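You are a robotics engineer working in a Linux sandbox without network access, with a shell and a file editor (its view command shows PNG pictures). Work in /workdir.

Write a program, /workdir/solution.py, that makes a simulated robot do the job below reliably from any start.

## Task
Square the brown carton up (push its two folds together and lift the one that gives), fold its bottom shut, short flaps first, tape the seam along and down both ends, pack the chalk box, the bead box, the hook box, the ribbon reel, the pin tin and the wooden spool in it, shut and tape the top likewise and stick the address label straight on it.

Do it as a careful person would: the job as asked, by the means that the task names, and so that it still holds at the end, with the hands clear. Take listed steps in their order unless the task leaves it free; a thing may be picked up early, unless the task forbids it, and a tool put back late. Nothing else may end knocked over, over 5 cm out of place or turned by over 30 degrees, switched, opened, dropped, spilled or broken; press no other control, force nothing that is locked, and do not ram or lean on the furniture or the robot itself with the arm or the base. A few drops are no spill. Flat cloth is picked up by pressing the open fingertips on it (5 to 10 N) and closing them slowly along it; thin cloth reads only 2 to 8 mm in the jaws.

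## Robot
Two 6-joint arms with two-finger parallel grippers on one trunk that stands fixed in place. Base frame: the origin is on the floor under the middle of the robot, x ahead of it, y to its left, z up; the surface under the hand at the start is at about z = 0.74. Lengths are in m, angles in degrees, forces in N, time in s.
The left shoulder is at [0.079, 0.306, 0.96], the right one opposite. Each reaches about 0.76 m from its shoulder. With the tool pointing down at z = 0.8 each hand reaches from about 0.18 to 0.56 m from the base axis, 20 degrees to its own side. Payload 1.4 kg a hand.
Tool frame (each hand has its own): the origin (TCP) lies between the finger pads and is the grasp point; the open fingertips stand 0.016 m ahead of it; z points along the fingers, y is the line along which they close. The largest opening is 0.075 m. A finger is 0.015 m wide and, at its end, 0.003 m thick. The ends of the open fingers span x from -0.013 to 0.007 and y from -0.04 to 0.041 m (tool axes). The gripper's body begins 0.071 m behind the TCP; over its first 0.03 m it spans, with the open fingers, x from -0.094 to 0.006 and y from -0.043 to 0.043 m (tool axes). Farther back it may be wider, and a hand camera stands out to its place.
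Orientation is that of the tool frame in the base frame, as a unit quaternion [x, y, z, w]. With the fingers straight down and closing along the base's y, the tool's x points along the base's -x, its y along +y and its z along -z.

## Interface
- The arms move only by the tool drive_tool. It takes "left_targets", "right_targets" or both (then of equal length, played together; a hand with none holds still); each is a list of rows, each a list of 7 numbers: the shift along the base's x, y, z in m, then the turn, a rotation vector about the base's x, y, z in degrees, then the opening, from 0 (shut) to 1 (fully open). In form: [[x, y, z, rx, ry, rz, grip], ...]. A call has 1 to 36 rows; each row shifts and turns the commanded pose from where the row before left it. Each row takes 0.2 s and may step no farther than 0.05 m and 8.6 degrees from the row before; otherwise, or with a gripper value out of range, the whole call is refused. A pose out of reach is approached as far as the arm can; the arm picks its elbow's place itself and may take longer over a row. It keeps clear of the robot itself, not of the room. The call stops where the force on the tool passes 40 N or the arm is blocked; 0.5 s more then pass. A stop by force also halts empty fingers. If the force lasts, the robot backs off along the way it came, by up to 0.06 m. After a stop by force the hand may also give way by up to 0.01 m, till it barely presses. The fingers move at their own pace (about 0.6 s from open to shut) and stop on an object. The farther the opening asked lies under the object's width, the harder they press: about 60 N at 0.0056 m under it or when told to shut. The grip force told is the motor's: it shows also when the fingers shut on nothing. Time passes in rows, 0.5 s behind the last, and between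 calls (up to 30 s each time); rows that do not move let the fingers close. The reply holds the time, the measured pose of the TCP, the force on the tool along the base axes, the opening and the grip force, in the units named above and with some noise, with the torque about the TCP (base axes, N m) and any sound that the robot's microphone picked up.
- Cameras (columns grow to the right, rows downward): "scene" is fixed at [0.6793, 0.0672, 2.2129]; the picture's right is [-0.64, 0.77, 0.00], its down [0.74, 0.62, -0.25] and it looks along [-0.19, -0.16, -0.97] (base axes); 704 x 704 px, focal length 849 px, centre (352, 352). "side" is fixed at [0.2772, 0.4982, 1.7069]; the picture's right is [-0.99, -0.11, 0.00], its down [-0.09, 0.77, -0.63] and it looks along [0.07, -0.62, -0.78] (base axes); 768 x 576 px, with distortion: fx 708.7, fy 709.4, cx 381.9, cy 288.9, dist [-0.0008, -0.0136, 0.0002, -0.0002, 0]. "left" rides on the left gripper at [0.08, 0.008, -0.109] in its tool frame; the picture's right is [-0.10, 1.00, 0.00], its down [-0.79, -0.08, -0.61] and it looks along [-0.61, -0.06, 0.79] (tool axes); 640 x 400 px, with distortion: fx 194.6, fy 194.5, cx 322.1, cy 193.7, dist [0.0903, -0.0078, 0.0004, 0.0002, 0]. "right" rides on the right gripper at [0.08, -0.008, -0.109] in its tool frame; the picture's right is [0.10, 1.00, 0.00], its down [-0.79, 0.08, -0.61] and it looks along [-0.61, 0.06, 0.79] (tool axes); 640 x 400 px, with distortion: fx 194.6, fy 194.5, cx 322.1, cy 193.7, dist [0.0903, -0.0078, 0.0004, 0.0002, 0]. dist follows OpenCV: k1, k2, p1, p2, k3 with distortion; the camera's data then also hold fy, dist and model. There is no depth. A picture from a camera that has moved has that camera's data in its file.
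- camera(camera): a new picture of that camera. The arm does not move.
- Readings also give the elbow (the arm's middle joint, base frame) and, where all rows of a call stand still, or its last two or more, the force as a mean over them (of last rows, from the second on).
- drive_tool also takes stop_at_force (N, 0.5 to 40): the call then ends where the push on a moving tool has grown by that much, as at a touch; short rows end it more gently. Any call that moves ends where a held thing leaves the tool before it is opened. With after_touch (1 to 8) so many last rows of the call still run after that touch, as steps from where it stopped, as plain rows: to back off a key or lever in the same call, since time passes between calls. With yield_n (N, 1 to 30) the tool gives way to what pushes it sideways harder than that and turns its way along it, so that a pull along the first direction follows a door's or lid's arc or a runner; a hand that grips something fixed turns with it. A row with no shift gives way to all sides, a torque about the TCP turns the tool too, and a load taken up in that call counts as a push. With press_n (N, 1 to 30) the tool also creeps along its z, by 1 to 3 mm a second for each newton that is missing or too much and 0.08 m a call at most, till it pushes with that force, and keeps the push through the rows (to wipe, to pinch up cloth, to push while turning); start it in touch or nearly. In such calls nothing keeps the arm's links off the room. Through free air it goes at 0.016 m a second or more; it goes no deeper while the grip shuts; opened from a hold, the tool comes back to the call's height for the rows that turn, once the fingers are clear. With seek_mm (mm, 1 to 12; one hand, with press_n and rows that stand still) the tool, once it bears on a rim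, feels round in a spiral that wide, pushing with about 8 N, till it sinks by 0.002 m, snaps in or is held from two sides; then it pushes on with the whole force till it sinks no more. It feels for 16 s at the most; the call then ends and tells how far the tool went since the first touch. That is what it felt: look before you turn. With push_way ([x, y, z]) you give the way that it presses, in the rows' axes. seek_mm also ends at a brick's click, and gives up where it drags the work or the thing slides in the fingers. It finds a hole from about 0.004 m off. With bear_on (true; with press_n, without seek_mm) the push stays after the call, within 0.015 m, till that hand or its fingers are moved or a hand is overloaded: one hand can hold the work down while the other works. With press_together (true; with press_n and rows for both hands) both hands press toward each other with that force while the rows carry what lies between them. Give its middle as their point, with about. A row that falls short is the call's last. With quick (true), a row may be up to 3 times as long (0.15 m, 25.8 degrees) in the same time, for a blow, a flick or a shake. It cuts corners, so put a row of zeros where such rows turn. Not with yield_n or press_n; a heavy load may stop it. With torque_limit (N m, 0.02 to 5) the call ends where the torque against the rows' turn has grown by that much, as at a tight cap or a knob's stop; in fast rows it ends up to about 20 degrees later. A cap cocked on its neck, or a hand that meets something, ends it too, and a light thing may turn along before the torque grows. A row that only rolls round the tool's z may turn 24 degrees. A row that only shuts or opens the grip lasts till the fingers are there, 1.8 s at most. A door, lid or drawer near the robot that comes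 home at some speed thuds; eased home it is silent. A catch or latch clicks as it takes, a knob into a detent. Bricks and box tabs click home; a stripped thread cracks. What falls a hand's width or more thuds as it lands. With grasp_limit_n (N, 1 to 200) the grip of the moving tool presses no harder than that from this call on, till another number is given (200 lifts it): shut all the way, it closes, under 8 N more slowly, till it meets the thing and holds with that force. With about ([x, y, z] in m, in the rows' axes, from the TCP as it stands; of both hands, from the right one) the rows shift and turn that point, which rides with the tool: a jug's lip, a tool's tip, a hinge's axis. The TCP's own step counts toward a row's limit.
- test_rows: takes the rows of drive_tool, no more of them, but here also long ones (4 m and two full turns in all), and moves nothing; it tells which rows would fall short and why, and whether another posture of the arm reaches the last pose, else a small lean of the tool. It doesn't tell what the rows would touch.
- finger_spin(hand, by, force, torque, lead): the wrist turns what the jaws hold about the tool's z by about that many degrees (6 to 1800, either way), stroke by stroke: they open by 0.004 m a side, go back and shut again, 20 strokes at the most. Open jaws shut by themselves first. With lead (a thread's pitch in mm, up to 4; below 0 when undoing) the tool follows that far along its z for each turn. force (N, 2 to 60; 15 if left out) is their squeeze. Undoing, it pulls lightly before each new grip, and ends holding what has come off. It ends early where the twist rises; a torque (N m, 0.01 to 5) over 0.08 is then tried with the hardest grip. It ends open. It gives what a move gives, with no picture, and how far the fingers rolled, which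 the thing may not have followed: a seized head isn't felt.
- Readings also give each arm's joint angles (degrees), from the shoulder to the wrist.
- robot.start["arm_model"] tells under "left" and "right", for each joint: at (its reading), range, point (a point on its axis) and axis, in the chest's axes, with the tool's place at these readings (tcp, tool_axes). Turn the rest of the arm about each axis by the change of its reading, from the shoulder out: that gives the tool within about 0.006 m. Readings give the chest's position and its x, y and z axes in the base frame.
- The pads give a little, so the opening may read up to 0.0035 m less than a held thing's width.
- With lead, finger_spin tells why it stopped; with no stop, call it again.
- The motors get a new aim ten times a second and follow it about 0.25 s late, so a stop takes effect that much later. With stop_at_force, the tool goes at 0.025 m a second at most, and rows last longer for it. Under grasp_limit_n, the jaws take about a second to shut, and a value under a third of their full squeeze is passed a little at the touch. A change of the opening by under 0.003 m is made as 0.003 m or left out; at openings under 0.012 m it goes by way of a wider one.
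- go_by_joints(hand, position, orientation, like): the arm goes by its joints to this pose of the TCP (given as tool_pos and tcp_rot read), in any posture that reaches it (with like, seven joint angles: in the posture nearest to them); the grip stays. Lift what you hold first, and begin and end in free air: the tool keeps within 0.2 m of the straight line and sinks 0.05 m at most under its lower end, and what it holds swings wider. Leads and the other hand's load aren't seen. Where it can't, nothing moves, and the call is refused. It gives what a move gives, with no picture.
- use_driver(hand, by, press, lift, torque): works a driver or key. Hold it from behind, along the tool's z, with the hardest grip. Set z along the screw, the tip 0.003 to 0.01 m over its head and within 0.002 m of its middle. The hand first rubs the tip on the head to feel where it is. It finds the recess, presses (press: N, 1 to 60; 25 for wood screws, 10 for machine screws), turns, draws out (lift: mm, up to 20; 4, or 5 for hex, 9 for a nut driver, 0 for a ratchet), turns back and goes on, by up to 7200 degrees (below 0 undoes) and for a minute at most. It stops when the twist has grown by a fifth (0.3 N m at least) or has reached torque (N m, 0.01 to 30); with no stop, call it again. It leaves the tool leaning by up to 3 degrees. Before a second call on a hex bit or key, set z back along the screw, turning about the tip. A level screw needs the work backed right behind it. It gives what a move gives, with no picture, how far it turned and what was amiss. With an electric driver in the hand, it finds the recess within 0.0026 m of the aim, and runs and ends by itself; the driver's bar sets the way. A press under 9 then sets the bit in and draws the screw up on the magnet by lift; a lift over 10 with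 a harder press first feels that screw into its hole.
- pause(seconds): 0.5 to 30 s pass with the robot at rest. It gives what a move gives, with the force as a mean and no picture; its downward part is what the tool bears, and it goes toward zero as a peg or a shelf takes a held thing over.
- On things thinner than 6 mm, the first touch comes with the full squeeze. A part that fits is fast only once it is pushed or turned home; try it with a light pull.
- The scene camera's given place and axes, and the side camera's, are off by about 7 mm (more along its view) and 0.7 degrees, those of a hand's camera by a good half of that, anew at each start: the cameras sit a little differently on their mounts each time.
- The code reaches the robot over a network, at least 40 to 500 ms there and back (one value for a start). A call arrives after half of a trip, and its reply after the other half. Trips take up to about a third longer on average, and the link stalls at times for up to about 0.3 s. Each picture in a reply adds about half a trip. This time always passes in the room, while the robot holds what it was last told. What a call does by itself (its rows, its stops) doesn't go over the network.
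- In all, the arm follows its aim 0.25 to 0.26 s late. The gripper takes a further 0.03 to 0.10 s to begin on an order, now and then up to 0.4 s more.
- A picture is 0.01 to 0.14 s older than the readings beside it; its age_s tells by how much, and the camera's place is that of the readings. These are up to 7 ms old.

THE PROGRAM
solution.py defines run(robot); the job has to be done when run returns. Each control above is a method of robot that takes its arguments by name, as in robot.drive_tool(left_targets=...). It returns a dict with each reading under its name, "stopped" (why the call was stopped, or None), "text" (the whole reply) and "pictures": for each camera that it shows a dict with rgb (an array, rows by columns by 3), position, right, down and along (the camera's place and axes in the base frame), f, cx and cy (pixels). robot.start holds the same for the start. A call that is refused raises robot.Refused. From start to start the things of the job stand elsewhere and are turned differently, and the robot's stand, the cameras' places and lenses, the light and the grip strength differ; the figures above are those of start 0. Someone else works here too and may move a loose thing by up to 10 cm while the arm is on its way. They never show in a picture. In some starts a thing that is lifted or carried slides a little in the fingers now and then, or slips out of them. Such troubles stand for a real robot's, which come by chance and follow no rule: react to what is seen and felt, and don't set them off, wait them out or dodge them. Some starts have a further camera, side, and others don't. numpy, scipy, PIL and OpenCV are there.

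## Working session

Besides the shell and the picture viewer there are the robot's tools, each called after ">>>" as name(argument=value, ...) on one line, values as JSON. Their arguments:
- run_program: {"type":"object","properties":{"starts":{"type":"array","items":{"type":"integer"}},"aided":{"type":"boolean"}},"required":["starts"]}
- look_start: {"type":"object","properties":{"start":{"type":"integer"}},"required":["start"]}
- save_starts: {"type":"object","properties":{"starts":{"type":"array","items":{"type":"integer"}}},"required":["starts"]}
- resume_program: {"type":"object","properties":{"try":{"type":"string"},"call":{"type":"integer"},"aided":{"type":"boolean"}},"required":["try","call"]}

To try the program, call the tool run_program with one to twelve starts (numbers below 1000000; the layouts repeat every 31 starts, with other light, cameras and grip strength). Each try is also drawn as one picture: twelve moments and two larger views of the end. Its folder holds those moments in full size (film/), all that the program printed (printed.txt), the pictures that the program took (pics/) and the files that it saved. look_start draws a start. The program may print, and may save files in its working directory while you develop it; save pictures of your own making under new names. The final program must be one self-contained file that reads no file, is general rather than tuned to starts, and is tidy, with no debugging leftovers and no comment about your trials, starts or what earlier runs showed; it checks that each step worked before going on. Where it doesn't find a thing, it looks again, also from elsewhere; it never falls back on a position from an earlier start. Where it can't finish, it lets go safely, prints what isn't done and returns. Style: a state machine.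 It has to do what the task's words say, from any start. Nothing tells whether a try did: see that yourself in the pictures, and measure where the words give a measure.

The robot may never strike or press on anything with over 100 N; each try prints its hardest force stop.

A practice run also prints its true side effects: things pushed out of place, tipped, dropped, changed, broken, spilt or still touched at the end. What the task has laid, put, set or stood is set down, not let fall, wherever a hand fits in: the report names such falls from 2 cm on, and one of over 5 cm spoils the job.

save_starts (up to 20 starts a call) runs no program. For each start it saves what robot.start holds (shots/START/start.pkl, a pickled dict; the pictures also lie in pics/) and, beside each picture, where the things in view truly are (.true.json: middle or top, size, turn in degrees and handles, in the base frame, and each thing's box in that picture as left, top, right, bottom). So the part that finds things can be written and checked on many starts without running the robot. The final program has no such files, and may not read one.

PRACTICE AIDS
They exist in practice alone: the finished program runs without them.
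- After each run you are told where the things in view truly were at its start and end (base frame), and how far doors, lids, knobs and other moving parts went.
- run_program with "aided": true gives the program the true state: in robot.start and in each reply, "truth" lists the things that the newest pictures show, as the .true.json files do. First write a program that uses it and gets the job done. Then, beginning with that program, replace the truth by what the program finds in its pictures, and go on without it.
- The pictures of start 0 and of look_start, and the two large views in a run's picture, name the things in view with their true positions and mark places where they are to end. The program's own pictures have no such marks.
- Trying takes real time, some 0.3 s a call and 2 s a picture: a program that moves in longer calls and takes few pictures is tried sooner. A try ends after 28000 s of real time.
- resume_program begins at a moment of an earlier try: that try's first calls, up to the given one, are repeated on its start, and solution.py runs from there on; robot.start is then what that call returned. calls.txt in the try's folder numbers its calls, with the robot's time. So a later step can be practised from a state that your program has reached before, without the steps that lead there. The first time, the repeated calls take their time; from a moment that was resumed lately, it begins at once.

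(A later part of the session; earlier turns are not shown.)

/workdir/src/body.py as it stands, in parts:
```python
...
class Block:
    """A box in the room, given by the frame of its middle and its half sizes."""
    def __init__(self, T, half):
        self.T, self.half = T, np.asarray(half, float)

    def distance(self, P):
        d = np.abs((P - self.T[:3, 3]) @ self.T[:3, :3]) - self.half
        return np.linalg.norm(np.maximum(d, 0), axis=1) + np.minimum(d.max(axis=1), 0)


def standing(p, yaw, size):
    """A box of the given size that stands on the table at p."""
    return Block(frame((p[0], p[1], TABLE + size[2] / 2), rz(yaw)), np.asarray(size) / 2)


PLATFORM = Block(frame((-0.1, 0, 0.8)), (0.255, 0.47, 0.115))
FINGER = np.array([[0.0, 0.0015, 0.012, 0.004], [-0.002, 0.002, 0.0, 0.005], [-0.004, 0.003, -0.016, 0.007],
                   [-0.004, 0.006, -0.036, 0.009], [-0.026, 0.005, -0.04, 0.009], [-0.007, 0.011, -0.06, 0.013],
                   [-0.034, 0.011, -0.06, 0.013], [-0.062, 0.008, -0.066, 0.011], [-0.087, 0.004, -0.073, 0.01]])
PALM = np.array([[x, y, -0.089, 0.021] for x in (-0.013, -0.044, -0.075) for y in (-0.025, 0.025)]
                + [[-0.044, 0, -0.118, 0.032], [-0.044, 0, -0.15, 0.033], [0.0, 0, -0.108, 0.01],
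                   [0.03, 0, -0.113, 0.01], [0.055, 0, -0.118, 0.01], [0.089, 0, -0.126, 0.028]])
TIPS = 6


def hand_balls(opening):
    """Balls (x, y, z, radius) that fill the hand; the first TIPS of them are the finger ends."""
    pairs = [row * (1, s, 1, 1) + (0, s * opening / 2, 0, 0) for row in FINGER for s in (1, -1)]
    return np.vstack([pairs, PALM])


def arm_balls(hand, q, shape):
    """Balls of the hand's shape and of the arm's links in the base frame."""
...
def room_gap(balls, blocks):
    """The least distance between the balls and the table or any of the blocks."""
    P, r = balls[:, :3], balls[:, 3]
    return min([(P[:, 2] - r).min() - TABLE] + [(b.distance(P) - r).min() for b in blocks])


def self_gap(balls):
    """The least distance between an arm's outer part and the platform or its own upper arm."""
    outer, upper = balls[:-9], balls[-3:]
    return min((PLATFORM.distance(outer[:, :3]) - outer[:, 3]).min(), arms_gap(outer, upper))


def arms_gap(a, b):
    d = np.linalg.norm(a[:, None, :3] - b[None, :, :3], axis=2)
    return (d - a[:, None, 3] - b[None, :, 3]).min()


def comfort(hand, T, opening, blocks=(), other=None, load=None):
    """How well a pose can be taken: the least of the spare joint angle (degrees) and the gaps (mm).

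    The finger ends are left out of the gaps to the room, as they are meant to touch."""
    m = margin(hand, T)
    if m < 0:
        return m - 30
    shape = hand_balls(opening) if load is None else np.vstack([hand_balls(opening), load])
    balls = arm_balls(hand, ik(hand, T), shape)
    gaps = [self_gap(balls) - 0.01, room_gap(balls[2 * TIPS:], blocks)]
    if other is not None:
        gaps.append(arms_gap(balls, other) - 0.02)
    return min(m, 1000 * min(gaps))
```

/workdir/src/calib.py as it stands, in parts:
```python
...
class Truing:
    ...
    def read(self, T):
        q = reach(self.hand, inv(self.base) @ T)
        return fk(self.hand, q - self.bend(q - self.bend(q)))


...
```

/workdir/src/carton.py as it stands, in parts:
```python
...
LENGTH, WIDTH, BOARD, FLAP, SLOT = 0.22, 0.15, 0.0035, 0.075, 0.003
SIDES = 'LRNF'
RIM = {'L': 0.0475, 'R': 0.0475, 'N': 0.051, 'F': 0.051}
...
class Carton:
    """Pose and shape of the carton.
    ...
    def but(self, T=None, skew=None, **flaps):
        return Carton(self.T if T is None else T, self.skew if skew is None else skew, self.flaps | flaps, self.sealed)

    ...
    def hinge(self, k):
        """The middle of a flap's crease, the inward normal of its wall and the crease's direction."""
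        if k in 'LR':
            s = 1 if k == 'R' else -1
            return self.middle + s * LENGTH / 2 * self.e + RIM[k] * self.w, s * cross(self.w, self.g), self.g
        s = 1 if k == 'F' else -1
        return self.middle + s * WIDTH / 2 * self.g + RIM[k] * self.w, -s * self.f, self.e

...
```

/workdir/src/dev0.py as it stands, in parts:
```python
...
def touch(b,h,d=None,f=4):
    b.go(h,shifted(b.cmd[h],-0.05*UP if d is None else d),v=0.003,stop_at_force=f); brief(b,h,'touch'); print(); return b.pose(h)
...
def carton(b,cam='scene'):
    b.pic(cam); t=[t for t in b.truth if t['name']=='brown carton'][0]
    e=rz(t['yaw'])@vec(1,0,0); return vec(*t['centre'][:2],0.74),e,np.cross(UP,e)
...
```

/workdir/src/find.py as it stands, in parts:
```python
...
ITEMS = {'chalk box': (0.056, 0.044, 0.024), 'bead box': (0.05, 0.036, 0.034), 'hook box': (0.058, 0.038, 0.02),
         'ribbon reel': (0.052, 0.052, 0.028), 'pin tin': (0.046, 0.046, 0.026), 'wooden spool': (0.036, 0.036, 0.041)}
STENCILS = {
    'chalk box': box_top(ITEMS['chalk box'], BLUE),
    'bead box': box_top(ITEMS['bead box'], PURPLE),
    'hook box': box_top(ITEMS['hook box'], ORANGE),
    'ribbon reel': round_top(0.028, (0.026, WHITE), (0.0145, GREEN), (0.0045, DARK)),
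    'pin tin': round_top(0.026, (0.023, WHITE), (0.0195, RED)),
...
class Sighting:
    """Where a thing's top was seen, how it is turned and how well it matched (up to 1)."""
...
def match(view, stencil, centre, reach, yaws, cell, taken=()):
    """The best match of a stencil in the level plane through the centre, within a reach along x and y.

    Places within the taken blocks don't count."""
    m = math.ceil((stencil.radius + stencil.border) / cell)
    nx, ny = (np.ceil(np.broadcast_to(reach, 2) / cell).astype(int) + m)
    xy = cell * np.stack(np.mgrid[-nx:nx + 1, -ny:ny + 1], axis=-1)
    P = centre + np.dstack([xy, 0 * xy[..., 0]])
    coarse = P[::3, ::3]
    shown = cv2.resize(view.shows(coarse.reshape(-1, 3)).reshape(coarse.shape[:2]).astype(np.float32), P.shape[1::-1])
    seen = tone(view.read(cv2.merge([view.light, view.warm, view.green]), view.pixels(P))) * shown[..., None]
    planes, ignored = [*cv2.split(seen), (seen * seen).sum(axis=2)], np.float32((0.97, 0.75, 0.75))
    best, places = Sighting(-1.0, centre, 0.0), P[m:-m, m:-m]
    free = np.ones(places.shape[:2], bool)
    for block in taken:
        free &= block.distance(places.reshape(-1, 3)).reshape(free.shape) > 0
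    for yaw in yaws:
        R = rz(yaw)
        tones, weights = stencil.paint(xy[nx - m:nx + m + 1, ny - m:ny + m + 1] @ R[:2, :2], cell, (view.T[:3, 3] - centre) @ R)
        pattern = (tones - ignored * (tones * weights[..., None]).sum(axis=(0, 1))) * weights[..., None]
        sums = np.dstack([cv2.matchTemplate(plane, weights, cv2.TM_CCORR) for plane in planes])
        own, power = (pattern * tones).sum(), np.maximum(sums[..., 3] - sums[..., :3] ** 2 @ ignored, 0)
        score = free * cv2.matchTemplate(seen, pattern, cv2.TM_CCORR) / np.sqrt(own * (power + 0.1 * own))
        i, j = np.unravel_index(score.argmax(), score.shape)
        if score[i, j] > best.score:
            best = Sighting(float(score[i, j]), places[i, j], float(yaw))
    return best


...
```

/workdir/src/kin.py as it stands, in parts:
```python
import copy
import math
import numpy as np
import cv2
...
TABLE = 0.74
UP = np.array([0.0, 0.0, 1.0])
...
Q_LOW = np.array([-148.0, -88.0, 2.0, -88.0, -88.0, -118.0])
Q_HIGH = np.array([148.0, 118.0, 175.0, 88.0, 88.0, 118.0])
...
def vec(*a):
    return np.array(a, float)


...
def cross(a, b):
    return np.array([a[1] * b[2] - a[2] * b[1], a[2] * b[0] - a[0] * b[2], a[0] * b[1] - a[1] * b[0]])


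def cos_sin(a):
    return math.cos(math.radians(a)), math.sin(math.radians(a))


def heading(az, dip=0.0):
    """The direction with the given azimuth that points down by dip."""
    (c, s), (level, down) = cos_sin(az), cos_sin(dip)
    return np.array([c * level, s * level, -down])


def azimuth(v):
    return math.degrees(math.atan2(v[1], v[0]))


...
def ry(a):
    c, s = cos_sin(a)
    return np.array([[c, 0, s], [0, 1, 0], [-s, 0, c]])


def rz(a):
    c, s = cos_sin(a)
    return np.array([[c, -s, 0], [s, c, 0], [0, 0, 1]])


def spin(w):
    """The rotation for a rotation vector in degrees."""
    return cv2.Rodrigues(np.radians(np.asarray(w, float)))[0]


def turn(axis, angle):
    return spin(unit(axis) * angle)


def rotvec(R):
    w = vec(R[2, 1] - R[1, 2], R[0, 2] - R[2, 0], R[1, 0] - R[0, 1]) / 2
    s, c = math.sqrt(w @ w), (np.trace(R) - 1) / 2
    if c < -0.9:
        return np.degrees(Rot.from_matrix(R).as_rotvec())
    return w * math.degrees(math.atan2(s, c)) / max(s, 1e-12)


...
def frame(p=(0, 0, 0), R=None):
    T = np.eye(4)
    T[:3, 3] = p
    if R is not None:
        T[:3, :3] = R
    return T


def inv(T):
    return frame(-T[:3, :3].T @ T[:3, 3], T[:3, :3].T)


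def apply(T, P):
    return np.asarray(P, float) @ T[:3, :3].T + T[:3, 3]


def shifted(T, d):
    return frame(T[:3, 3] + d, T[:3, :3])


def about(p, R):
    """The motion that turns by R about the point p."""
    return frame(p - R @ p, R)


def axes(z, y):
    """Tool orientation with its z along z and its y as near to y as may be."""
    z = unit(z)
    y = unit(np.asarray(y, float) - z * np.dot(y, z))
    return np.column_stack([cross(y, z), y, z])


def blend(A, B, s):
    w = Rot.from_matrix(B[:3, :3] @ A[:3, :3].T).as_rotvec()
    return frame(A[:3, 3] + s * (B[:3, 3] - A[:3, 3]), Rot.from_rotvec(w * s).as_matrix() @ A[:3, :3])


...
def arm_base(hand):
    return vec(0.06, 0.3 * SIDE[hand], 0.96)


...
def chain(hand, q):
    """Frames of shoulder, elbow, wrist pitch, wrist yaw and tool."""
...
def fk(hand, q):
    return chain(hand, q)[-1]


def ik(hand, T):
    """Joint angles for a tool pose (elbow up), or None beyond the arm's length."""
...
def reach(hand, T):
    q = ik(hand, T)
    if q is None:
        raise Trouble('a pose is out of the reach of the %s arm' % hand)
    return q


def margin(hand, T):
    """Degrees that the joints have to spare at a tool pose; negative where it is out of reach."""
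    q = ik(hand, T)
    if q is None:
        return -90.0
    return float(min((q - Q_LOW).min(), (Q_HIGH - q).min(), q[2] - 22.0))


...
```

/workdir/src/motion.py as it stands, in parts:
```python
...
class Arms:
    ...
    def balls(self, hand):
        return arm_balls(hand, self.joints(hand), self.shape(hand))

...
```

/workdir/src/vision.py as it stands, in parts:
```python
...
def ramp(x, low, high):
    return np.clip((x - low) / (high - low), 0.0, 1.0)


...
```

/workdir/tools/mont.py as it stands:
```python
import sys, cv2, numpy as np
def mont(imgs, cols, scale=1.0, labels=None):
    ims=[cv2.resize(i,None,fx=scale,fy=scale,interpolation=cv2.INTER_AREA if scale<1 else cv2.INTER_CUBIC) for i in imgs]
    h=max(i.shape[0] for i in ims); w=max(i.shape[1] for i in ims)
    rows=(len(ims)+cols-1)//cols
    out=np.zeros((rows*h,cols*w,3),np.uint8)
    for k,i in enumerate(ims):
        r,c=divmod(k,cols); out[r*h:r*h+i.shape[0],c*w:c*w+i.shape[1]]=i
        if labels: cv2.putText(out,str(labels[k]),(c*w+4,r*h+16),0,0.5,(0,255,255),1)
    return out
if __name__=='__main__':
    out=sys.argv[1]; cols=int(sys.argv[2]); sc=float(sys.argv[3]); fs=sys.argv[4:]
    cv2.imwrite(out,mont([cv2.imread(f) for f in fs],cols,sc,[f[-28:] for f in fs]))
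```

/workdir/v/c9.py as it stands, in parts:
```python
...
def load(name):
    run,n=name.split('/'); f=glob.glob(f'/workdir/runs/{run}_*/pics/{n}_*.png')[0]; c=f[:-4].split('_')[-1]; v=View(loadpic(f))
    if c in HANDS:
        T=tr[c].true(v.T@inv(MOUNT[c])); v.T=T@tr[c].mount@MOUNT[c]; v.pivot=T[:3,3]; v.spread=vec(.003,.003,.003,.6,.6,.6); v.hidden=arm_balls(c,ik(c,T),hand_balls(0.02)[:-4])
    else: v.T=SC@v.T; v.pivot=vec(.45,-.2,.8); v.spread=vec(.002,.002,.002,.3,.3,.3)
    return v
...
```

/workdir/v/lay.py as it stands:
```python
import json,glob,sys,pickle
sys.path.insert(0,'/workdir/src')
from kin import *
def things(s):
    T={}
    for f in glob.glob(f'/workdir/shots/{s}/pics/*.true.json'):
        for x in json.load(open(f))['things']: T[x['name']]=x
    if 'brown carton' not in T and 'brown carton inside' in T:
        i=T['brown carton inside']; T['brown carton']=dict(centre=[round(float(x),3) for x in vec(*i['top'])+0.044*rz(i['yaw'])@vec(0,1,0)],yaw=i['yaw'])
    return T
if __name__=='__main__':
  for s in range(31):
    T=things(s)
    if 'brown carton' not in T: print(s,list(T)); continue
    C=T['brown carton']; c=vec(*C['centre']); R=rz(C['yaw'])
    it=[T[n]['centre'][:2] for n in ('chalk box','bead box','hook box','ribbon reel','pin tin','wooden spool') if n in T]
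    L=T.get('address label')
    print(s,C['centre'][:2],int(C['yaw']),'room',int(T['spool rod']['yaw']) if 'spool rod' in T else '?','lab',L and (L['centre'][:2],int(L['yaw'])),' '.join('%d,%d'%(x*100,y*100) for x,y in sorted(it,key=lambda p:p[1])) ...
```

```bash
cd /workdir && python3 - <<'E'
s=open('src/kin.py').read()
s=s[:s.index("def margin(hand, T):")]+'''def spare(q):
    """Degrees that the joints have to spare; negative where a pose is out of reach."""
    if q is None:
        return -90.0
    return float(min((q - Q_LOW).min(), (Q_HIGH - q).min(), q[2] - 26.0))


def joint_axes(hand, q):
    """A point on the axis of each joint, and the axes."""
    shoulder, elbow, pitch, yaw, _ = chain(hand, q)
    points = [arm_base(hand)] + [T[:3, 3] for T in (shoulder, elbow, pitch, yaw, yaw)]
    return np.array(points), np.array([UP, shoulder[:3, 1], elbow[:3, 1], pitch[:3, 1], yaw[:3, 2], yaw[:3, 0]])


GIVE_READ = 1 / vec(4.5, 4.5, 4.5, 0.28, 0.28, 0.21)
GIVE_UNREAD = vec(0.05, 0.05, 0.08, 0.5, 1.35, 0.3)


def loaded(hand, T, pushes, give=GIVE_READ + GIVE_UNREAD):
    """The command under which the soft joints hold the tool at T while it pushes with (force, point) pairs."""
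    q = reach(hand, T)
    points, ways = joint_axes(hand, q)
    return fk(hand, q + give * sum((np.cross(p - points, f) * ways).sum(axis=1) for f, p in pushes))
'''
s=s.replace('''def blend(A, B, s):
    w = Rot.from_matrix(B[:3, :3] @ A[:3, :3].T).as_rotvec()
    return frame(A[:3, 3] + s * (B[:3, 3] - A[:3, 3]), Rot.from_rotvec(w * s).as_matrix() @ A[:3, :3])
''','''def pointing(az, dip, roll=0.0):
    """Tool orientation that points along a heading; with no roll the fingers close level and the camera is below."""
    return rz(az) @ ry(90 + dip) @ rz(roll)


def blend(A, B, s):
    return frame(A[:3, 3] + s * (B[:3, 3] - A[:3, 3]), spin(s * rotvec(B[:3, :3] @ A[:3, :3].T)) @ A[:3, :3])
''')
s=s.replace('''def about(p, R):''','''def backed(T, distance):
    return shifted(T, -distance * T[:3, 2])


def about(p, R):''')
open('src/kin.py','w').write(s)
s=open('src/body.py').read()
s=s.replace('''        self.T, self.half = T, np.asarray(half, float)

    def distance(self, P):
        d = np.abs((P - self.T[:3, 3]) @ self.T[:3, :3]) - self.half
        return np.linalg.norm(np.maximum(d, 0), axis=1) + np.minimum(d.max(axis=1), 0)
''','''        self.T, self.half = T, np.asarray(half, float)
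        self.rows = np.column_stack([T[:3, :3].T, -T[:3, 3] @ T[:3, :3], self.half])


def distances(P, blocks):
    """How far each point is from the nearest block; negative inside of one."""
    if not blocks:
        return np.ones(len(P))
    rows = np.array([b.rows for b in blocks])
    d = np.abs(rows[:, :, :3] @ P.T + rows[:, :, 3:4]) - rows[:, :, 4:]
    return (np.sqrt((np.maximum(d, 0) ** 2).sum(axis=1)) + np.minimum(d.max(axis=1), 0)).min(axis=0)
''')
s=s.replace('''TIPS = 6


def hand_balls(opening):
    """Balls (x, y, z, radius) that fill the hand; the first TIPS of them are the finger ends."""
    pairs = [row * (1, s, 1, 1) + (0, s * opening / 2, 0, 0) for row in FINGER for s in (1, -1)]
    return np.vstack([pairs, PALM])
''','''FINGERS = np.array([row * (1, s, 1, 1) for row in FINGER for s in (1, -1)])
TIP, TIPS, OPEN = vec(0, 0, 0.016), 6, 0.075


def tipped(p, R):
    """The tool pose that has the fingertips at p."""
    return frame(p - R @ TIP, R)


def hand_balls(opening):
    """Balls (x, y, z, radius) that fill the hand; the first TIPS of them are the finger ends."""
    return np.vstack([FINGERS + np.sign(FINGERS) * (0, opening / 2, 0, 0), PALM])
''')
s=s.replace('''    return min([(P[:, 2] - r).min() - TABLE] + [(b.distance(P) - r).min() for b in blocks])''','''    return (np.minimum(P[:, 2] - TABLE, distances(P, blocks)) - r).min()''')
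s=s.replace("PLATFORM.distance(outer[:, :3])","distances(outer[:, :3], [PLATFORM])")
s=s[:s.index("def comfort")]+'''def comfort(poses, opening=0.0, blocks=(), load=np.zeros((0, 4))):
    """How well poses of one or both hands can be taken: the least of the spare joint angles (degrees) and the gaps (mm).

    The fingers are left out of the gaps to the room, as they are meant to touch. The load is the right hand's."""
    joints = {hand: ik(hand, T) for hand, T in poses.items()}
    least = min(spare(q) for q in joints.values())
    if least < 0:
        return least - 30
    shape = hand_balls(opening)
    arms = [arm_balls(hand, q, shape if hand == 'left' else np.vstack([shape, load])) for hand, q in joints.items()]
    gaps = [min(self_gap(balls) - 0.008, room_gap(balls[2 * TIPS:], blocks)) for balls in arms]
    if len(arms) == 2:
        gaps.append(arms_gap(*arms) - 0.018)
    return min(least, 1000 * min(gaps))


def best(options, margins, enough=15.0):
    """The option whose least margin is largest, with that margin; or the first one whose margins are all enough."""
    top = (-math.inf, None)
    for option in options:
        least = math.inf
        for margin in margins(option):
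            least = min(least, margin)
            if least <= top[0]:
                break
        else:
            top = (least, option)
            if least >= enough:
                break
    return top


def variants(*choices):
    """All combinations of the choices, those made of early ones first."""
    ranks = sorted(itertools.product(*[range(len(c)) for c in choices]), key=sum)
    return [tuple(c[i] for c, i in zip(choices, rank)) for rank in ranks]
'''
open('src/body.py','w').write(s)
s=open('src/kin.py').read().replace("import copy\n","import copy\nimport itertools\n"); open('src/kin.py','w').write(s)
s=open('src/find.py').read()
s=s.replace('''    free = np.ones(places.shape[:2], bool)
    for block in taken:
        free &= block.distance(places.reshape(-1, 3)).reshape(free.shape) > 0
''','''    free = distances(places.reshape(-1, 3), taken).reshape(places.shape[:2]) > 0
''')
open('src/find.py','w').write(s)
E
cat > src/room.py <<'E'
from find import *


# ---------------------------------------------------------------- the room

class Room:
    """What has been seen on the bench, and the blocks that the arms have to keep clear of.

    The bench's frame has its origin at the table's front edge, where the side wall meets it."""

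    LANDMARKS = {'tape gun': frame((0.122, 0.133, 0), rz(8)), 'rod block': frame((0.257, 0.983, 0))}

    def __init__(self):
        self.seen = {}
        self.bench = None

    def anchor(self):
        """Places the bench by the landmarks that were seen."""
        names = [n for n in self.LANDMARKS if n in self.seen]
        seen, known = [self.seen[n].T for n in names], [self.LANDMARKS[n] for n in names]
        yaw = azimuth(seen[-1][:3, 0]) - azimuth(known[-1][:3, 0])
        spans = [(poses[-1] - poses[0])[:2, 3] for poses in (seen, known)]
        agree = len(names) == 2 and abs(np.linalg.norm(spans[0]) - np.linalg.norm(spans[1])) < 0.025
        if agree and abs(azimuth(spans[0]) - azimuth(spans[1]) - yaw) < 6:
            yaw = azimuth(spans[0]) - azimuth(spans[1])
        self.bench = frame(seen[-1][:3, 3] - rz(yaw) @ known[-1][:3, 3], rz(yaw))
        self.bench[2, 3] = TABLE

    def shapes(self, name):
        T = frame((*self.seen[name].place[:2], TABLE), rz(self.seen[name].yaw))
        if name == 'sheet':
            return [Block(T @ frame(R=ry(-58)) @ frame((0.146, 0, -0.03)), (0.15, 0.21, 0.033))]
        if name in ITEMS and not STENCILS[name].period:
            size = vec(*ITEMS[name]) * (1, 0.414, 1)
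            return [standing(T[:3, 3], yaw, size) for yaw in (0, 45, 90, 135)]
        parts = {'tape gun': [((0.01, 0), (0.13, 0.022, 0.056)), ((0.128, 0.026), (0.1, 0.1, 0.058)),
                              ((0.21, -0.015), (0.075, 0.07, 0.058))],
                 'label': [((0, 0.027), (0.12, 0.118, 0.075)), ((0, -0.03), (0.076, 0.054, 0.075))]}
        return [standing(apply(T, (*p, 0)), self.seen[name].yaw, size) for p, size in parts.get(name) or [((0, 0), ITEMS[name])]]

    def blocks(self, *without):
        fixtures = [((0.0, -0.25), (3.0, 0.5, 2.0)), ((0.94, 0.5), (0.5, 3.0, 2.0)),
                    ((0.257, 0.983), (0.24, 0.052, 0.03)), ((0.24, 0.983), (0.18, 0.012, 0.105)),
                    ((0.347, 0.983), (0.045, 0.035, 0.23)), ((0.067, 1.27), (0.03, 0.6, 0.035)),
                    ((0.25, 1.4), (0.22, 0.7, 0.12)), ((0.58, 1.3), (0.25, 0.54, 0.27))]
        blocks = [standing(apply(self.bench, (*p, 0)), azimuth(self.bench[:3, 0]), size) for p, size in fixtures]
        return blocks + [b for name in self.seen if name not in (*without, 'rod block') for b in self.shapes(name)]

    def inland(self, P):
        """How far behind the table's front edge the points lie at the least."""
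        return apply(inv(self.bench), P)[..., 0].min()
E
cd v && cat > rooms.py <<'E'
import sys,pickle,time; sys.path.insert(0,'/workdir/src'); sys.path.insert(0,'/workdir/v')
from room import *
from lay import things
from c1 import flat
np.set_printoptions(precision=3,suppress=True,linewidth=200)
OUT=pickle.load(open('/workdir/v/d5.pkl','rb'))
def room(s):
    R=Room(); T=things(s)
    for n,S in OUT[s].items():
        t=T.get('address label' if n=='label' else n)
        if t and n!='rod block': R.seen[n]=Sighting(1,vec(*t['centre'][:2],t['foot_top_z'][1]),t['yaw'])
        elif S.score>{'tape gun':0.8,'rod block':0.45,'sheet':0.5}.get(n,9): R.seen[n]=S
    R.anchor()
    if 'tape gun' not in R.seen: G=R.bench@R.LANDMARKS['tape gun']; R.seen['tape gun']=Sighting(1,G[:3,3]+0.057*UP,azimuth(G[:3,0]))
    return R
if __name__=='__main__':
    for s in range(31): R=room(s); print(s,R.bench[:2,3],round(azimuth(R.bench[:3,0])),len(R.seen),end=' | ')
    T=frame((0.4,-0.2,0.9),pointing(10,60)); B=R.blocks(); t=time.time()
    for i in range(1000): comfort({'right':T},0,B)
    print(time.time()-t,len(B),pointing(20,50,30)-axes(heading(20,50),heading(110))@rz(30))
E
python3 rooms.py
```

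```text
0 [ 0.141 -0.771] -7 10 | 1 [ 0.344 -0.779] -2 10 | 2 [ 0.366 -0.691] 4 10 | 3 [ 0.267 -0.622] -1 10 | 4 [ 0.253 -0.748] -1 10 | 5 [ 0.245 -0.719] -3 10 | 6 [ 0.337 -0.637] 3 10 | 7 [ 0.232 -0.672] 1 10 | 8 [ 0.313 -0.726] -3 10 | 9 [ 0.36  -0.741] 2 10 | 10 [ 0.272 -0.763] 1 10 | 11 [ 0.368 -0.637] 7 10 | 12 [ 0.192 -0.695] -6 10 | 13 [ 0.187 -0.638] -4 10 | 14 [ 0.252 -0.686] -3 10 | 15 [ 0.124 -0.79 ] -5 10 | 16 [ 0.282 -0.691] 4 10 | 17 [ 0.269 -0.718] -5 10 | 18 [ 0.255 -0.657] 1 9 | 19 [ 0.249 -0.698] 4 9 | 20 [ 0.167 -0.786] -3 10 | 21 [ 0.328 -0.775] 2 10 | 22 [ 0.281 -0.746] 6 10 | 23 [ 0.167 -0.718] -4 10 | 24 [ 0.252 -0.657] -4 10 | 25 [ 0.368 -0.587] 6 10 | 26 [ 0.293 -0.665] -2 10 | 27 [ 0.178 -0.798] -2 10 | 28 [ 0.216 -0.728] -5 10 | 29 [ 0.235 -0.747] -5 10 | 30 [ 0.245 -0.61 ] 4 10 | 0.15914535522460938 29 [[ 0. -0.  0.]
 [ 0.  0.  0.]
 [ 0.  0.  0.]]
```

```bash
cd /workdir && for r in 056 058 024; do echo "== $r"; cat runs/${r}_*/solution.py | grep -v "^import\|^from"; cut -c1-170 runs/${r}_*/printed.txt | head -24; done; cut -c1-150 runs/068_*/printed.txt | head -12
```

```text
== 056
def run(robot):
    a=Arms(robot); eye=Eye(robot); D=(0.412,-0.208,-57); h='right'; a.opening[h]=0
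    B=boxof(eye,D); g=Gun(a,B,eye)
    import pickle
    def lastcmd(run,h):
        f=open('/workdir/runs/%s_start16/log.pkl'%run,'rb'); c=None
        try:
            while 1: c=pickle.load(f)[1].get(h,c)
        except EOFError: return c
    a.cmd[h]=lastcmd('055',h); a.cmd['left']=lastcmd('054','left')
    g.go(0.115,0.022,88,-2,0); g.go(0.10,0.018,88,-2,-4); g.go(0.06,0.018,88,-2,-4)
    a.shift('left',0.11*UP,0.008); eye.state('scene')
    a.shift('left',0.05*UP-0.2*B.e); eye.state('scene')
    g.go(0.0,0.018,80,-2,-4); g.go(-0.06,0.018,70,-2,-4); eye.state('left')
(0.115, 0.022, 88, -2, 0) roller [0.105 0.008 0.029] b 89 [-1.9 -1.4 -6.7] []
(0.1, 0.018, 88, -2, -4) roller [0.087 0.006 0.021] b 90 [ 0.6 -0.2 -0.9] ['heard: rip']
(0.06, 0.018, 88, -2, -4) roller [0.049 0.007 0.022] b 90 [1.4 1.6 2.1] ['heard: rip']
C [0.408, -0.204, 0.866] y-57.0 t90 | backB 87.8 | frontB 90.3 | leftB 90.0 | leftW 90.4 | rightB 91.5 | red tape gun [0.536, -0.248, 1.073] y100.0 t91
C [0.408, -0.204, 0.866] y-57.0 t90 | backB 87.8 | frontB 90.3 | leftB 90.0 | leftT 0.0 | leftW 90.4 | rightB 91.5 | red tape gun [0.536, -0.248, 1.073] y100.0 t91
(0.0, 0.018, 80, -2, -4) roller [-0.008  0.011  0.025] b 81 [0.3 0.4 2. ] ['heard: rip, rip']
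(-0.06, 0.018, 70, -2, -4) roller [-0.069  0.014  0.025] b 71 [ 0.1 -0.7 -3.1] ['heard: rip, rip, rip']
C [0.408, -0.204, 0.866] y-57.0 t90 | backB 87.8 | frontB 90.3 | leftB 90.0 | leftT 0.0 | leftW 90.4 | rightB 91.5 | red tape gun [0.453, -0.112, 1.084] y-52.0 t90
== 058
def run(robot):
    a=Arms(robot); eye=Eye(robot); D=(0.408,-0.204,-57); h='right'; a.opening[h]=0
    B=boxof(eye,D); g=Gun(a,B,eye); a.cmd[h]=lastcmd('057',h,1); a.load[h]=gun_load(g.G)
    R=RZ(-105,18); L=frame(vec(0.47,0.15,0.93)-R@CAM,R); print(comfort('left',L,0.01),file=sys.stderr)
    a.line('left',L); P=dict(pic='left',y=0.003)
    g.go(-0.12,0.02,55,-1,-3,**P); g.go(-0.14,0.015,50,-1,-1,**P); eye.state('scene')
    g.go(-0.14,-0.015,50,0,-1,**P); g.go(-0.14,-0.05,50,0,-1,**P);  g.go(-0.13,-0.05,50,0,-1,**P); eye.state('scene'); g.go(-0.12,-0.05,50,0,-1,**P); eye.state('scene')
    g.go(-0.135,-0.05,70,0,0,**P); g.go(-0.16,-0.05,70,0,0,**P); g.go(-0.19,-0.03,70,0,0,**P); eye.state('scene')
16.236080276592745
(-0.12, 0.02, 55, -1, -3) roller [-0.122  0.005  0.023] b 56 off [ 0.004 -0.012  0.   ] [-0.7  0.8 -3.2] []
(-0.14, 0.015, 50, -1, -1) roller [-0.14   0.006  0.02 ] b 51 off [ 0.004 -0.012  0.   ] [ 1.2 -1.3 -5.2] []
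C [0.408, -0.204, 0.866] y-57.0 t90 | backB 87.8 | frontB 90.2 | leftB 89.9 | leftT 0.0 | leftW 90.4 | red tape gun [0.38, -0.008, 1.072] y-52.0 t89
(-0.14, -0.015, 50, 0, -1) roller [-0.137  0.003 -0.007] b 50 off [ 0.001 -0.013  0.   ] [-0.4 -0.  -3.2] []
(-0.14, -0.05, 50, 0, -1) roller [-0.138  0.003 -0.042] b 49 off [-0.002 -0.012  0.   ] [ 0.5 -1.3 -4.7] []
(-0.13, -0.05, 50, 0, -1) roller [-0.129  0.002 -0.043] b 49 off [-0.002 -0.012  0.   ] [-3.2  0.  -3.4] []
C [0.416, -0.217, 0.866] y-57.0 t90 | backB 87.8 | frontB 90.2 | leftB 89.9 | leftT 0.0 | leftW 90.4 | red tape gun [0.381, -0.014, 1.007] y-53.0 t88
(-0.12, -0.05, 50, 0, -1) roller [-0.12   0.002 -0.044] b 50 off [-0.002 -0.012  0.   ] [-0.9  0.  -3.1] []
C [0.421, -0.225, 0.866] y-56.0 t90 | backB 87.8 | frontB 90.2 | leftB 89.9 | leftT 0.0 | leftW 90.4 | red tape gun [0.386, -0.022, 1.006] y-53.0 t88
(-0.135, -0.05, 70, 0, 0) roller [-0.134  0.003 -0.04 ] b 68 off [-0.007 -0.012  0.   ] [ 1.4 -1.6 -4.1] ['heard: snap']
(-0.16, -0.05, 70, 0, 0) roller [-0.16   0.004 -0.039] b 68 off [-0.007 -0.012  0.   ] [ 1.3 -1.2 -5.3] []
(-0.19, -0.03, 70, 0, 0) roller [-0.19   0.006 -0.019] b 69 off [-0.007 -0.012  0.   ] [ 1.9 -1.5 -5.8] []
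C [0.422, -0.226, 0.866] y-56.0 t90 | backB 87.8 | frontB 90.2 | leftB 89.9 | leftT 0.0 | leftW 90.4 | red tape gun [0.375, -0.007, 1.039] y-52.0 t90
== 024
def run(robot):
    b=Bot(robot)
    e=rz(-87)@vec(1,0,0); f=np.cross(UP,e); c=vec(0.444,-0.115,0.74)
    mv(b,'left',-0.008*UP)
    T0=b.cmd['right']; B=vec(0,0,0)
    def to(th,rel=False):
        b.go('right',shifted(T0,arc(B,e,th)-arc(B,e,57)),v=0.006); b.pic('right'); brief(b,'right',th); print([(t['name'][13:],t.get('now'),t.get('tilt')) for t in b.truth if 'wall' in t['name'] or t['name']=='brown carton'][:2])
    for th in (75,92,65,92,105,80,105,118,90,70): to(th)
    b.pic('side'); walls(b)
 l [ 0.3008 -0.1478  0.7548] [ 0.56 -0.19 -0.81] [-8.3, 3.6, 16.6] 
75 r [ 0.4031 -0.2691  0.8967] [ 0.05  0.42 -0.9 ] [0.6, -2.3, -2.2] [('', None, 0), ('right wall', 77.1, None)]
92 r [ 0.3993 -0.2233  0.904 ] [ 0.04  0.43 -0.9 ] [3.4, -1.0, 1.6] [('', None, 0), ('right wall', 92.8, None)]
65 r [ 0.4018 -0.2861  0.8922] [ 0.04  0.45 -0.89] [-1.6, -0.6, -0.8] [('', None, 0), ('right wall', 69.7, None)]
92 r [ 0.3986 -0.221   0.9037] [ 0.04  0.44 -0.9 ] [2.2, -1.4, 0.0] [('', None, 0), ('right wall', 93.8, None)]
105 r [ 0.3978 -0.1886  0.8991] [ 0.04  0.44 -0.9 ] [1.5, -2.0, -0.1] [('', None, 0), ('right wall', 105.6, None)]
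80 r [ 0.401  -0.2507  0.9037] [ 0.05  0.44 -0.89] [-0.4, 0.8, 0.1] [('', None, 0), ('right wall', 83.6, None)]
105 r [ 0.3969 -0.1882  0.8994] [ 0.04  0.44 -0.9 ] [0.8, -2.5, 0.9] [('', None, 0), ('right wall', 105.8, None)]
118 r [ 0.3954 -0.157   0.8879] [ 0.04  0.43 -0.9 ] [-0.5, -1.7, 0.1] [('', None, 0), ('right wall', 118.1, None)]
90 r [ 0.3993 -0.2233  0.9066] [ 0.04  0.45 -0.89] [-1.7, 0.0, -0.6] [('', None, 0), ('right wall', 93.7, None)]
70 r [ 0.4012 -0.2742  0.8977] [ 0.04  0.45 -0.89] [-1.0, -0.1, 0.2] [('', None, 0), ('right wall', 74.7, None)]
C  [0.447, -0.111, 0.742] y-85.0 t0 | C front b -0.0 | C right b 0.0 | C right wall 74.7 | C back b 0.0 | C left b 0.4 | C back wall 105.3 | C right t -0.0
(-0.15, -0.003, 38, 0, -1) roller [-0.148 -0.001  0.005] b 37 off [-0.003 -0.008  0.   ] [ 1.6 -0.8 -4.4] []
(-0.15, -0.018, 38, 0, -1) roller [-0.146 -0.001 -0.009] b 37 off [-0.003 -0.008  0.   ] [-0.1 -0.1 -3.8] []
(-0.14, -0.018, 38, 1, -1) roller [-0.142  0.002 -0.011] b 38 off [-0.003 -0.008  0.   ] [-3.3  0.8 -3.1] []
(-0.14, -0.018, 38, 5.5, -1) roller [-0.14   0.001 -0.012] b 38 off [-0.003 -0.008  0.   ] [-4.9  1.3 -4.5] ['heard: rip']
(-0.14, -0.026, 38, 5.5, -1) roller [-0.14   0.001 -0.019] b 38 off [-0.003 -0.008  0.   ] [-6.2 -1.4 -2.5] ['heard: rip']
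(-0.14, -0.034, 38, 5.5, -1) roller [-0.14   0.001 -0.027] b 38 off [-0.003 -0.008  0.   ] [-4.9 -0.5 -3.2] []
(-0.14, -0.042, 38, 5.5, -1) roller [-0.14   0.001 -0.035] b 38 off [-0.003 -0.008  0.   ] [-6.3 -0.9 -0.8] []
(-0.14, -0.05, 38, 5.5, -1) roller [-0.14   0.002 -0.043] b 38 off [-0.003 -0.008  0.   ] [-6.6 -0.2 -3.3] ['heard: rip']
(-0.14, -0.058, 38, 5.5, -1) roller [-0.141  0.001 -0.05 ] b 38 off [-0.003 -0.008  0.   ] [-5.3 -0.5 -2. ] []
(-0.14, -0.066, 38, 5.5, -1) roller [-0.141  0.001 -0.059] b 38 off [-0.003 -0.008  0.   ] [-6.4 -0.6 -2.6] []
(-0.14, -0.074, 38, 5.5, -1) roller [-0.141  0.001 -0.067] b 38 off [-0.003 -0.008  0.   ] [-5.6 -0.4 -2.5] []
(-0.137, -0.074, 45, 1.5, -1) roller [-0.141  0.004 -0.068] b 45 off [-0.003 -0.008  0.   ] [-2.3 -0.4 -5.2] []
```

```bash
cd /workdir && cat > src/plan.py <<'E'
from room import *


# ---------------------------------------------------------------- poses for the work on the carton

def lying_flat(middle, yaw):
    e = heading(yaw)
    return Carton(frame(vec(*middle[:2], TABLE + BOARD) - WIDTH / 2 * e, np.column_stack([e, UP, cross(e, UP)])), 2)


def upright(middle, yaw, sealed, **flaps):
    z = TABLE + RIM['N'] + (BOARD if sealed else FLAP)
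    return Carton(frame(vec(*middle[:2], z) - WIDTH / 2 * heading(yaw + 90), rz(yaw)), 90, flaps, sealed)


def near_foot(C):
    return vec(*(C.T[:3, 3] - BOARD * C.f)[:2], TABLE)


def tilted(C, angle):
    """A standing carton, tipped toward the robot over its near lower edge."""
    return C.but(about(near_foot(C), turn(C.e, angle)) @ C.T)


def rolled_up(C):
    """The standing carton that would become this lying one if it were tipped over."""
    standing_here = upright(C.middle, C.yaw, C.sealed).but(skew=C.skew)
    return standing_here.but(shifted(standing_here.T, (C.T - tilted(standing_here, 90).T)[:3, 3] * (1, 1, 0)))


def free_room(C, room, blocks):
    """How many millimetres the carton stays clear of the blocks and of the table's front edge."""
    P = C.points()
    return 1000 * min(distances(P, blocks).min() - 0.008, room.inland(P[P[:, 2] < P[:, 2].min() + 0.005]) - 0.005)


def pin_pose(C, R):
    return tipped(C.T[:3, 3] + 0.025 * C.e + (RIM['L'] + FLAP) * C.w, R)


def fold_pose(C, R, depth, angle):
    return tipped(C.T[:3, 3] + LENGTH / 2 * C.e + depth * C.w + WIDTH * C.but(skew=angle).g, R)


def plan_squaring(C, blocks):
    """Orientations of the hand that pins the lower layer and of the one that lifts the right fold, and where on the fold."""
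    shapes = {a: blocks + C.but(skew=a).blocks() for a in (135, 2, 90, 45)}

    def margins(option):
        pin, lifter, depth = option
        for a in shapes:
            yield comfort({'left': pin_pose(C, pin), 'right': fold_pose(C, lifter, depth, a)}, 0, shapes[a])

    pins = [axes(-UP - ahead * C.w + aside * C.e, s * C.w)
            for ahead, aside, s in variants((0.58, 0.75, 0.42), (0.3, 0.55, 0.8), (1, -1))]
    pins = [R for R in pins if comfort({'left': pin_pose(C, R)}, 0, shapes[135]) > 0] or pins[:1]
    lifters = [pointing(C.yaw + 180 + az, dip, roll) for az, dip, roll in variants((-10, -30, 10, -45), (63, 55, 72), (90, -90))]
    lifters = [R for R in lifters if comfort({'right': fold_pose(C, R, 0.02, 2)}, 0, blocks) > 0] or lifters[:1]
    return best(variants(pins, lifters, (0.04, 0.0, -0.035)), margins)


def raising(start, end, dip, roll):
    """Carton and hand on the way from lying to standing, with the hand on the upper flap."""
    steps = []
    for share, tilt, more, lift in ((0, 90, 0, 0), (0.15, 75, 0.2, 0.002), (0.55, 55, 0.55, 0.008), (1, 28, 0.85, 0.02),
                                    (1, 18, 0.93, 0.003), (1, 0, 1, 0)):
        C = tilted(start.but(blend(start.T, end.T, share)), tilt)
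        C = C.but(shifted(C.T, lift * UP))
        steps.append((C, on_far_flap(C, dip + (80 - dip) * more, roll)))
    return steps


def on_far_flap(C, dip, roll):
    return backed(frame(C.hinge('F')[0], pointing(C.yaw + 90, dip, roll)), FLAP - 0.013)


def raising_margins(lying, end, room, blocks, option):
    steps = raising(rolled_up(lying), end, *option)
    yield comfort({'right': backed(steps[0][1], 0.03)}, 0.04, blocks)
    for C, T in steps[::-1]:
        yield comfort({'right': T}, 0, blocks)
    for C, T in steps[1:]:
        yield 1000 * distances(C.points(), blocks).min() + 10


def plan_raising(lying, end, room, blocks):
    return best(variants((32, 42, 52), (-90, 90)), lambda option: raising_margins(lying, end, room, blocks, option))


def bent(C, k, T, angle):
    """Where a hand that holds a flap comes to be when the flap is bent inward by an angle."""
    p, n, _ = C.hinge(k)
    return about(p, turn(cross(UP, n), angle)) @ T


BEND = {'L': 48, 'R': 48, 'N': 88, 'F': 88}


def plan_bend(C, k, blocks):
    """A hand and its hold on the upright flap, from which it can bend the flap."""
    p, n, t = C.hinge(k)
    around = blocks + C.blocks(without=k)
    if k in 'LR':
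        holds = [(h, frame(p + 0.063 * UP - BOARD / 2 * n + along * t, axes(turn(n, lean) @ -UP, s * n)))
                 for lean, along, s, h in variants((0, 15, -15, 30, -30, 45, -45), (0, -0.025, 0.025), (1, -1), HANDS[::-1])]
    else:
        holds = [(h, frame(p + 0.06 * UP - BOARD / 2 * n - 0.098 * SIDE[h] * t, axes(heading(azimuth(SIDE[h] * t), dip), s * n)))
                 for h in HANDS for dip, s in variants((20, 10, 30, 0, 40), (1, -1))]

    def margins(option):
        hand, T = option
        first, last = bent(C, k, T, C.flaps[k]), bent(C, k, T, BEND[k])
        for pose in (last, backed(first, 0.045), first, backed(blend(T, last, 0.55), 0.04)):
            yield comfort({hand: pose}, 0.03, around)

    return best(holds, margins)


def pressing(C, hand, option, angle):
    """The pose with the fingertips on a short flap at an angle, the point that they touch and the way that they push."""
    swing, dip, roll = option
    p, n, _ = C.hinge('L' if hand == 'left' else 'R')
    c, s = cos_sin(angle)
    point, push = p + 0.06 * (c * UP + s * n), c * n - s * UP
    R = pointing(azimuth(n) + SIDE[hand] * swing, dip - 17 * ramp(-angle, -140, -85), SIDE[hand] * roll)
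    return tipped(point - (BOARD + 0.003) * push, R), point, push


def plan_press(C, blocks):
    """For each hand, how it points while it presses its short flap down."""
    shapes = {a: blocks + C.but(L=a, R=a).blocks() for a in (145, 30, 90)}
    options = variants((0, 15, 30, -15, 45), (62, 69, 76), (0, 20, -20, 40, -40))
    plans = {}
    for hand in HANDS:
        def margins(option):
            for a in shapes:
                yield comfort({h: pressing(C, h, o, a)[0] for h, o in (plans | {hand: option}).items()}, 0, shapes[a])

        margin, plans[hand] = best(options, margins)
    return margin, plans


# ---------------------------------------------------------------- poses for the work with the tape gun

ROLLER, ROLLER_RADIUS, GUN_MIDDLE, GUN_WEIGHT = vec(0.232, -0.035, 0), 0.014, vec(0.112, 0.01, 0), 3.7
GUN_BALLS = np.array([[u, v, 0, r] for u, v, r in [
    (-0.04, 0, 0.022), (-0.015, 0, 0.022), (0.01, 0, 0.022), (0.06, 0.005, 0.028), (0.1, 0.025, 0.035),
    (0.127, 0.05, 0.035), (0.127, 0, 0.035), (0.152, 0.025, 0.035), (0.19, -0.015, 0.03), (0.228, -0.03, 0.03)]])
PLAIN_HOLD = frame((0.05, 0, 0), pointing(0, 70))
WORK_HOLD = frame((0.04, 0, 0), pointing(0, 65, 180))
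END = LENGTH / 2 + BOARD


def gun_load(hold):
    return np.column_stack([apply(inv(hold), GUN_BALLS[:, :3]), GUN_BALLS[:, 3]])


def lying_gun(place, yaw):
    return frame((*place[:2], TABLE + 0.029), rz(yaw))


def working_gun(C, along, up, slope):
    """The gun with its roller over the seam and its handle rising toward the left at a slope."""
    c, s = cos_sin(slope)
    u, v = c * C.e - s * UP, s * C.e + c * UP
    return frame(C.top + along * C.e + up * UP, np.column_stack([u, v, cross(u, v)])) @ frame(-ROLLER)


PALM_SIDE = vec(-0.044, 0.043, -0.075)


def paddle_pose(C, option):
    swing, dip = option
    return frame(C.top - 0.05 * C.e, pointing(C.yaw + swing, dip, -90)) @ frame(-PALM_SIDE)


def steady_pose(C, option):
    swing, dip, roll = option
    return tipped(C.top - 0.075 * C.e + 0.058 * C.f, pointing(C.yaw + swing, dip, roll))


def plan_holder(C, blocks, pose, options, gun_places):
    """How the left hand holds the carton down while the gun works at some places."""
    guns = [working_gun(C, *place) @ WORK_HOLD for place in gun_places]
    load, around = gun_load(WORK_HOLD)[:-2], blocks + [C.solid()]

    def margins(option):
        T = shifted(pose(C, option), 0.02 * UP)
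        yield comfort({'left': T}, 0, around)
        for gun in guns:
            yield comfort({'left': T, 'right': gun}, 0, blocks, load)

    return best(options, margins)


def plan_paddle(C, blocks):
    return plan_holder(C, blocks, paddle_pose, variants((0, -8, 8), (10, 14)), [(0.16, -0.06, 88), (0.06, 0.014, 88)])


def plan_steady(C, blocks):
    return plan_holder(C, blocks, steady_pose, variants((-48, -38, -58), (18, 26), (-30, -50, -10)),
                       [(-0.13, -0.055, 38), (-0.15, -0.055, 55), (-0.11, 0.014, 45), (-0.04, 0.014, 60)])


def closing_margins(C, room, blocks):
    """The margins of all the steps that shut and tape an end of the carton at this place."""
    yield free_room(C, room, blocks)
    for place in ((0.16, -0.06, 88), (-0.13, -0.055, 38)):
        yield comfort({'right': working_gun(C, *place) @ WORK_HOLD}, 0.02, blocks, gun_load(WORK_HOLD)[:-1])
    yield plan_paddle(C, blocks)[0]
    yield plan_steady(C, blocks)[0]
    for k in 'NF':
        yield plan_bend(C.but(L=85, R=85, N=40 * (k == 'F')), k, blocks)[0]
    for k in 'LR':
        yield plan_bend(C, k, blocks)[0]
    yield plan_press(C, blocks)[0]
E
python3 - <<'E'
s=open('/workdir/src/carton.py').read()
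s+='''
    def points(self):
        """Points all over the boards."""
        grid = np.array([(x, y, 0) for x in (-1, -0.6, -0.2, 0.2, 0.6, 1) for y in (-1, 0, 1)])
        return np.vstack([apply(b.T, grid * b.half) for b in self.blocks()])

    def solid(self):
        """One block round the squared carton without the flaps of its working end."""
        open_end = 0 if self.sealed else FLAP / 2
        half = vec(LENGTH / 2, WIDTH / 2, RIM['N'] + open_end) + BOARD
        return Block(frame(self.middle - open_end * self.w, self.T[:3, :3]), half)
'''
open('/workdir/src/carton.py','w').write(s)
E
cd v && cat > p1.py <<'E'
from rooms import *
from plan import *
t=time.time()
for sealed in (0,1):
  for yaw in (-30,-45,-60):
    print('sealed',sealed,'yaw',yaw)
    for x in (0.54,0.48,0.42,0.36):
        o=[]
        for y in (0,-0.08,-0.16,-0.24,-0.32,-0.4):
            C=upright((x,y),yaw,sealed); R=Room(); R.bench=frame(); m=list(closing_margins(C,R,[]))[1:]
            i=int(np.argmin(m)); o.append('%4d %s'%(m[i],('g1','g2','pa','st','bN','bF','bL','bR','pr')[i]))
        print(x,' '.join(o))
print(time.time()-t)
C=upright((0.46,-0.2),-45,0)
print(plan_paddle(C,[]),plan_steady(C,[]),plan_press(C,[]),[(round(m),h,np.round(T[:3,2]@C.T[:3,:3],2)) for k in SIDES for m,(h,T) in [plan_bend(C.but(L=85*(k in'NF'),R=85*(k in 'NF')),k,[])]])
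E
python3 p1.py
```

```text
sealed 0 yaw -30
0.54 -120 g1 -120 g1 -120 g1 -120 g1 -120 g1 -120 g1
0.48 -120 pr -120 pr -120 g1 -120 g1 -120 g1 -120 g1
0.42  -37 bN  -35 pr  -39 pr  -48 pr -120 g1 -120 g1
0.36  -50 bN  -40 bN  -33 bF  -40 g2 -120 pr -120 g1
sealed 0 yaw -45
0.54 -120 pr -120 pr -120 pr -120 g1 -120 g1 -120 g1
0.48  -11 bF    1 pr  -39 pr -120 pr -120 g1 -120 g1
0.42  -34 bF  -33 bF  -26 bF  -32 pr -120 pr -120 g1
0.36  -37 bF  -32 bN  -33 bF  -33 bF -120 pr -120 g1
sealed 0 yaw -60
0.54 -120 st -120 st -120 st -120 st -120 pa -120 g1
0.48  -67 st  -36 st   -4 st -120 pr -120 pa -120 g1
0.42  -43 bF  -25 bF   -3 bF    7 pr -120 pr -120 pa
0.36  -50 bF  -33 bF  -31 bF  -31 bF -120 pr -120 pa
sealed 1 yaw -30
0.54 -120 g1 -120 g1 -120 g1 -120 g1 -120 g1 -120 g1
0.48 -120 pr  -44 pr  -55 pr -120 g1 -120 g1 -120 g1
0.42  -54 bN  -45 bN  -36 bF  -34 bF -120 g1 -120 g1
0.36  -71 bN  -57 bN  -50 bN  -82 bF -120 pr -120 g1
sealed 1 yaw -45
0.54 -120 pr  -33 pr -120 pr -120 pr -120 g1 -120 g1
0.48  -43 bF  -11 bN    0 bN  -30 pr -120 pa -120 g1
0.42  -50 bF  -36 bN  -32 bF  -28 g2 -120 pr -120 g1
0.36  -54 bN  -48 bN  -40 bN  -40 bN  -68 bF -120 pa
sealed 1 yaw -60
0.54 -120 st  -43 st  -16 st -120 st -120 pa -120 g1
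0.48  -50 bF  -37 bF   -3 st    3 pr -120 pa -120 pa
0.42  -61 bF  -44 bF  -22 bF  -19 g2 -120 pr -120 pa
0.36  -71 bF  -49 bF  -32 bF  -33 bF  -28 g2 -120 pa
9.33475136756897
(np.float64(19.157614041556794), (0, 10)) (30.41688251649341, (-48, 18, -30)) (-36.611716270487165, {'left': (0, 62, 0), 'right': (45, 76, 20)}) [(11, 'right', array([-0.  ,  0.5 , -0.87])), (11, 'right', array([-0.  ,  0.5 , -0.87])), (13, 'left', array([ 0.94,  0.  , -0.34])), (10, 'left', array([1., 0., 0.]))]
```

```bash
cd /workdir/v && cat > maps.py <<'E'
from rooms import *
from plan import *
sys.path.insert(0,'/workdir/tools')
from mont import mont
XS=np.arange(0.6,0.299,-0.03); YS=np.arange(0.06,-0.451,-0.03)
def fmap(f,label,XS=XS,YS=YS,k=11):
    M=np.array([[f(x,y) for y in YS] for x in XS]); im=np.zeros(M.shape+(3,),np.uint8)+40
    im[M>0]=(0,0,200); im[M>5]=(0,200,230); im[M>10]=(0,190,0)
    im=cv2.resize(im,None,fx=k,fy=k,interpolation=cv2.INTER_NEAREST)
    for x in(.3,.4,.5,.6):
        for y in(0,-.1,-.2,-.3,-.4): cv2.circle(im,(int(((YS[0]-y)/.03+.5)*k),int(((XS[0]-x)/.03+.5)*k)),3 if (x,y)==(.4,-.2) else 1,(255,255,255),-1)
    return cv2.copyMakeBorder(im,18,2,2,2,cv2.BORDER_CONSTANT),label
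def show(L,cols): cv2.imwrite('/workdir/v/a.png',mont([i for i,_ in L],cols,1,[l for _,l in L]))
def tape(C,B=[]):
    m=min(comfort({'right': working_gun(C,*p)@WORK_HOLD},0.02,B,gun_load(WORK_HOLD)[:-1]) for p in((0.16,-0.06,88),(-0.13,-0.055,38)))
    return m if m<0 else min(m,plan_paddle(C,B)[0],plan_steady(C,B)[0])
if __name__=='__main__':
  L=[]
  for sealed in (0,1):
    for yaw in (-30,-45,-60,-75):
        U=lambda x,y,**k: upright((x,y),yaw,sealed,**k); n='%d %d '%(sealed,yaw)
        L+=[fmap(lambda x,y:plan_bend(U(x,y),'L',[])[0],n+'bL'),fmap(lambda x,y:plan_bend(U(x,y),'R',[])[0],n+'bR'),fmap(lambda x,y:plan_press(U(x,y),[])[0],n+'press'),
            fmap(lambda x,y:plan_bend(U(x,y,L=85,R=85),'N',[])[0],n+'bN'),fmap(lambda x,y:plan_bend(U(x,y,L=85,R=85,N=40),'F',[])[0],n+'bF'),fmap(lambda x,y:tape(U(x,y)),n+'tape')]
  show(L,6)
E
time python3 maps.py
```

```text
real	1m26.955s
user	1m26.429s
sys	0m0.062s
```

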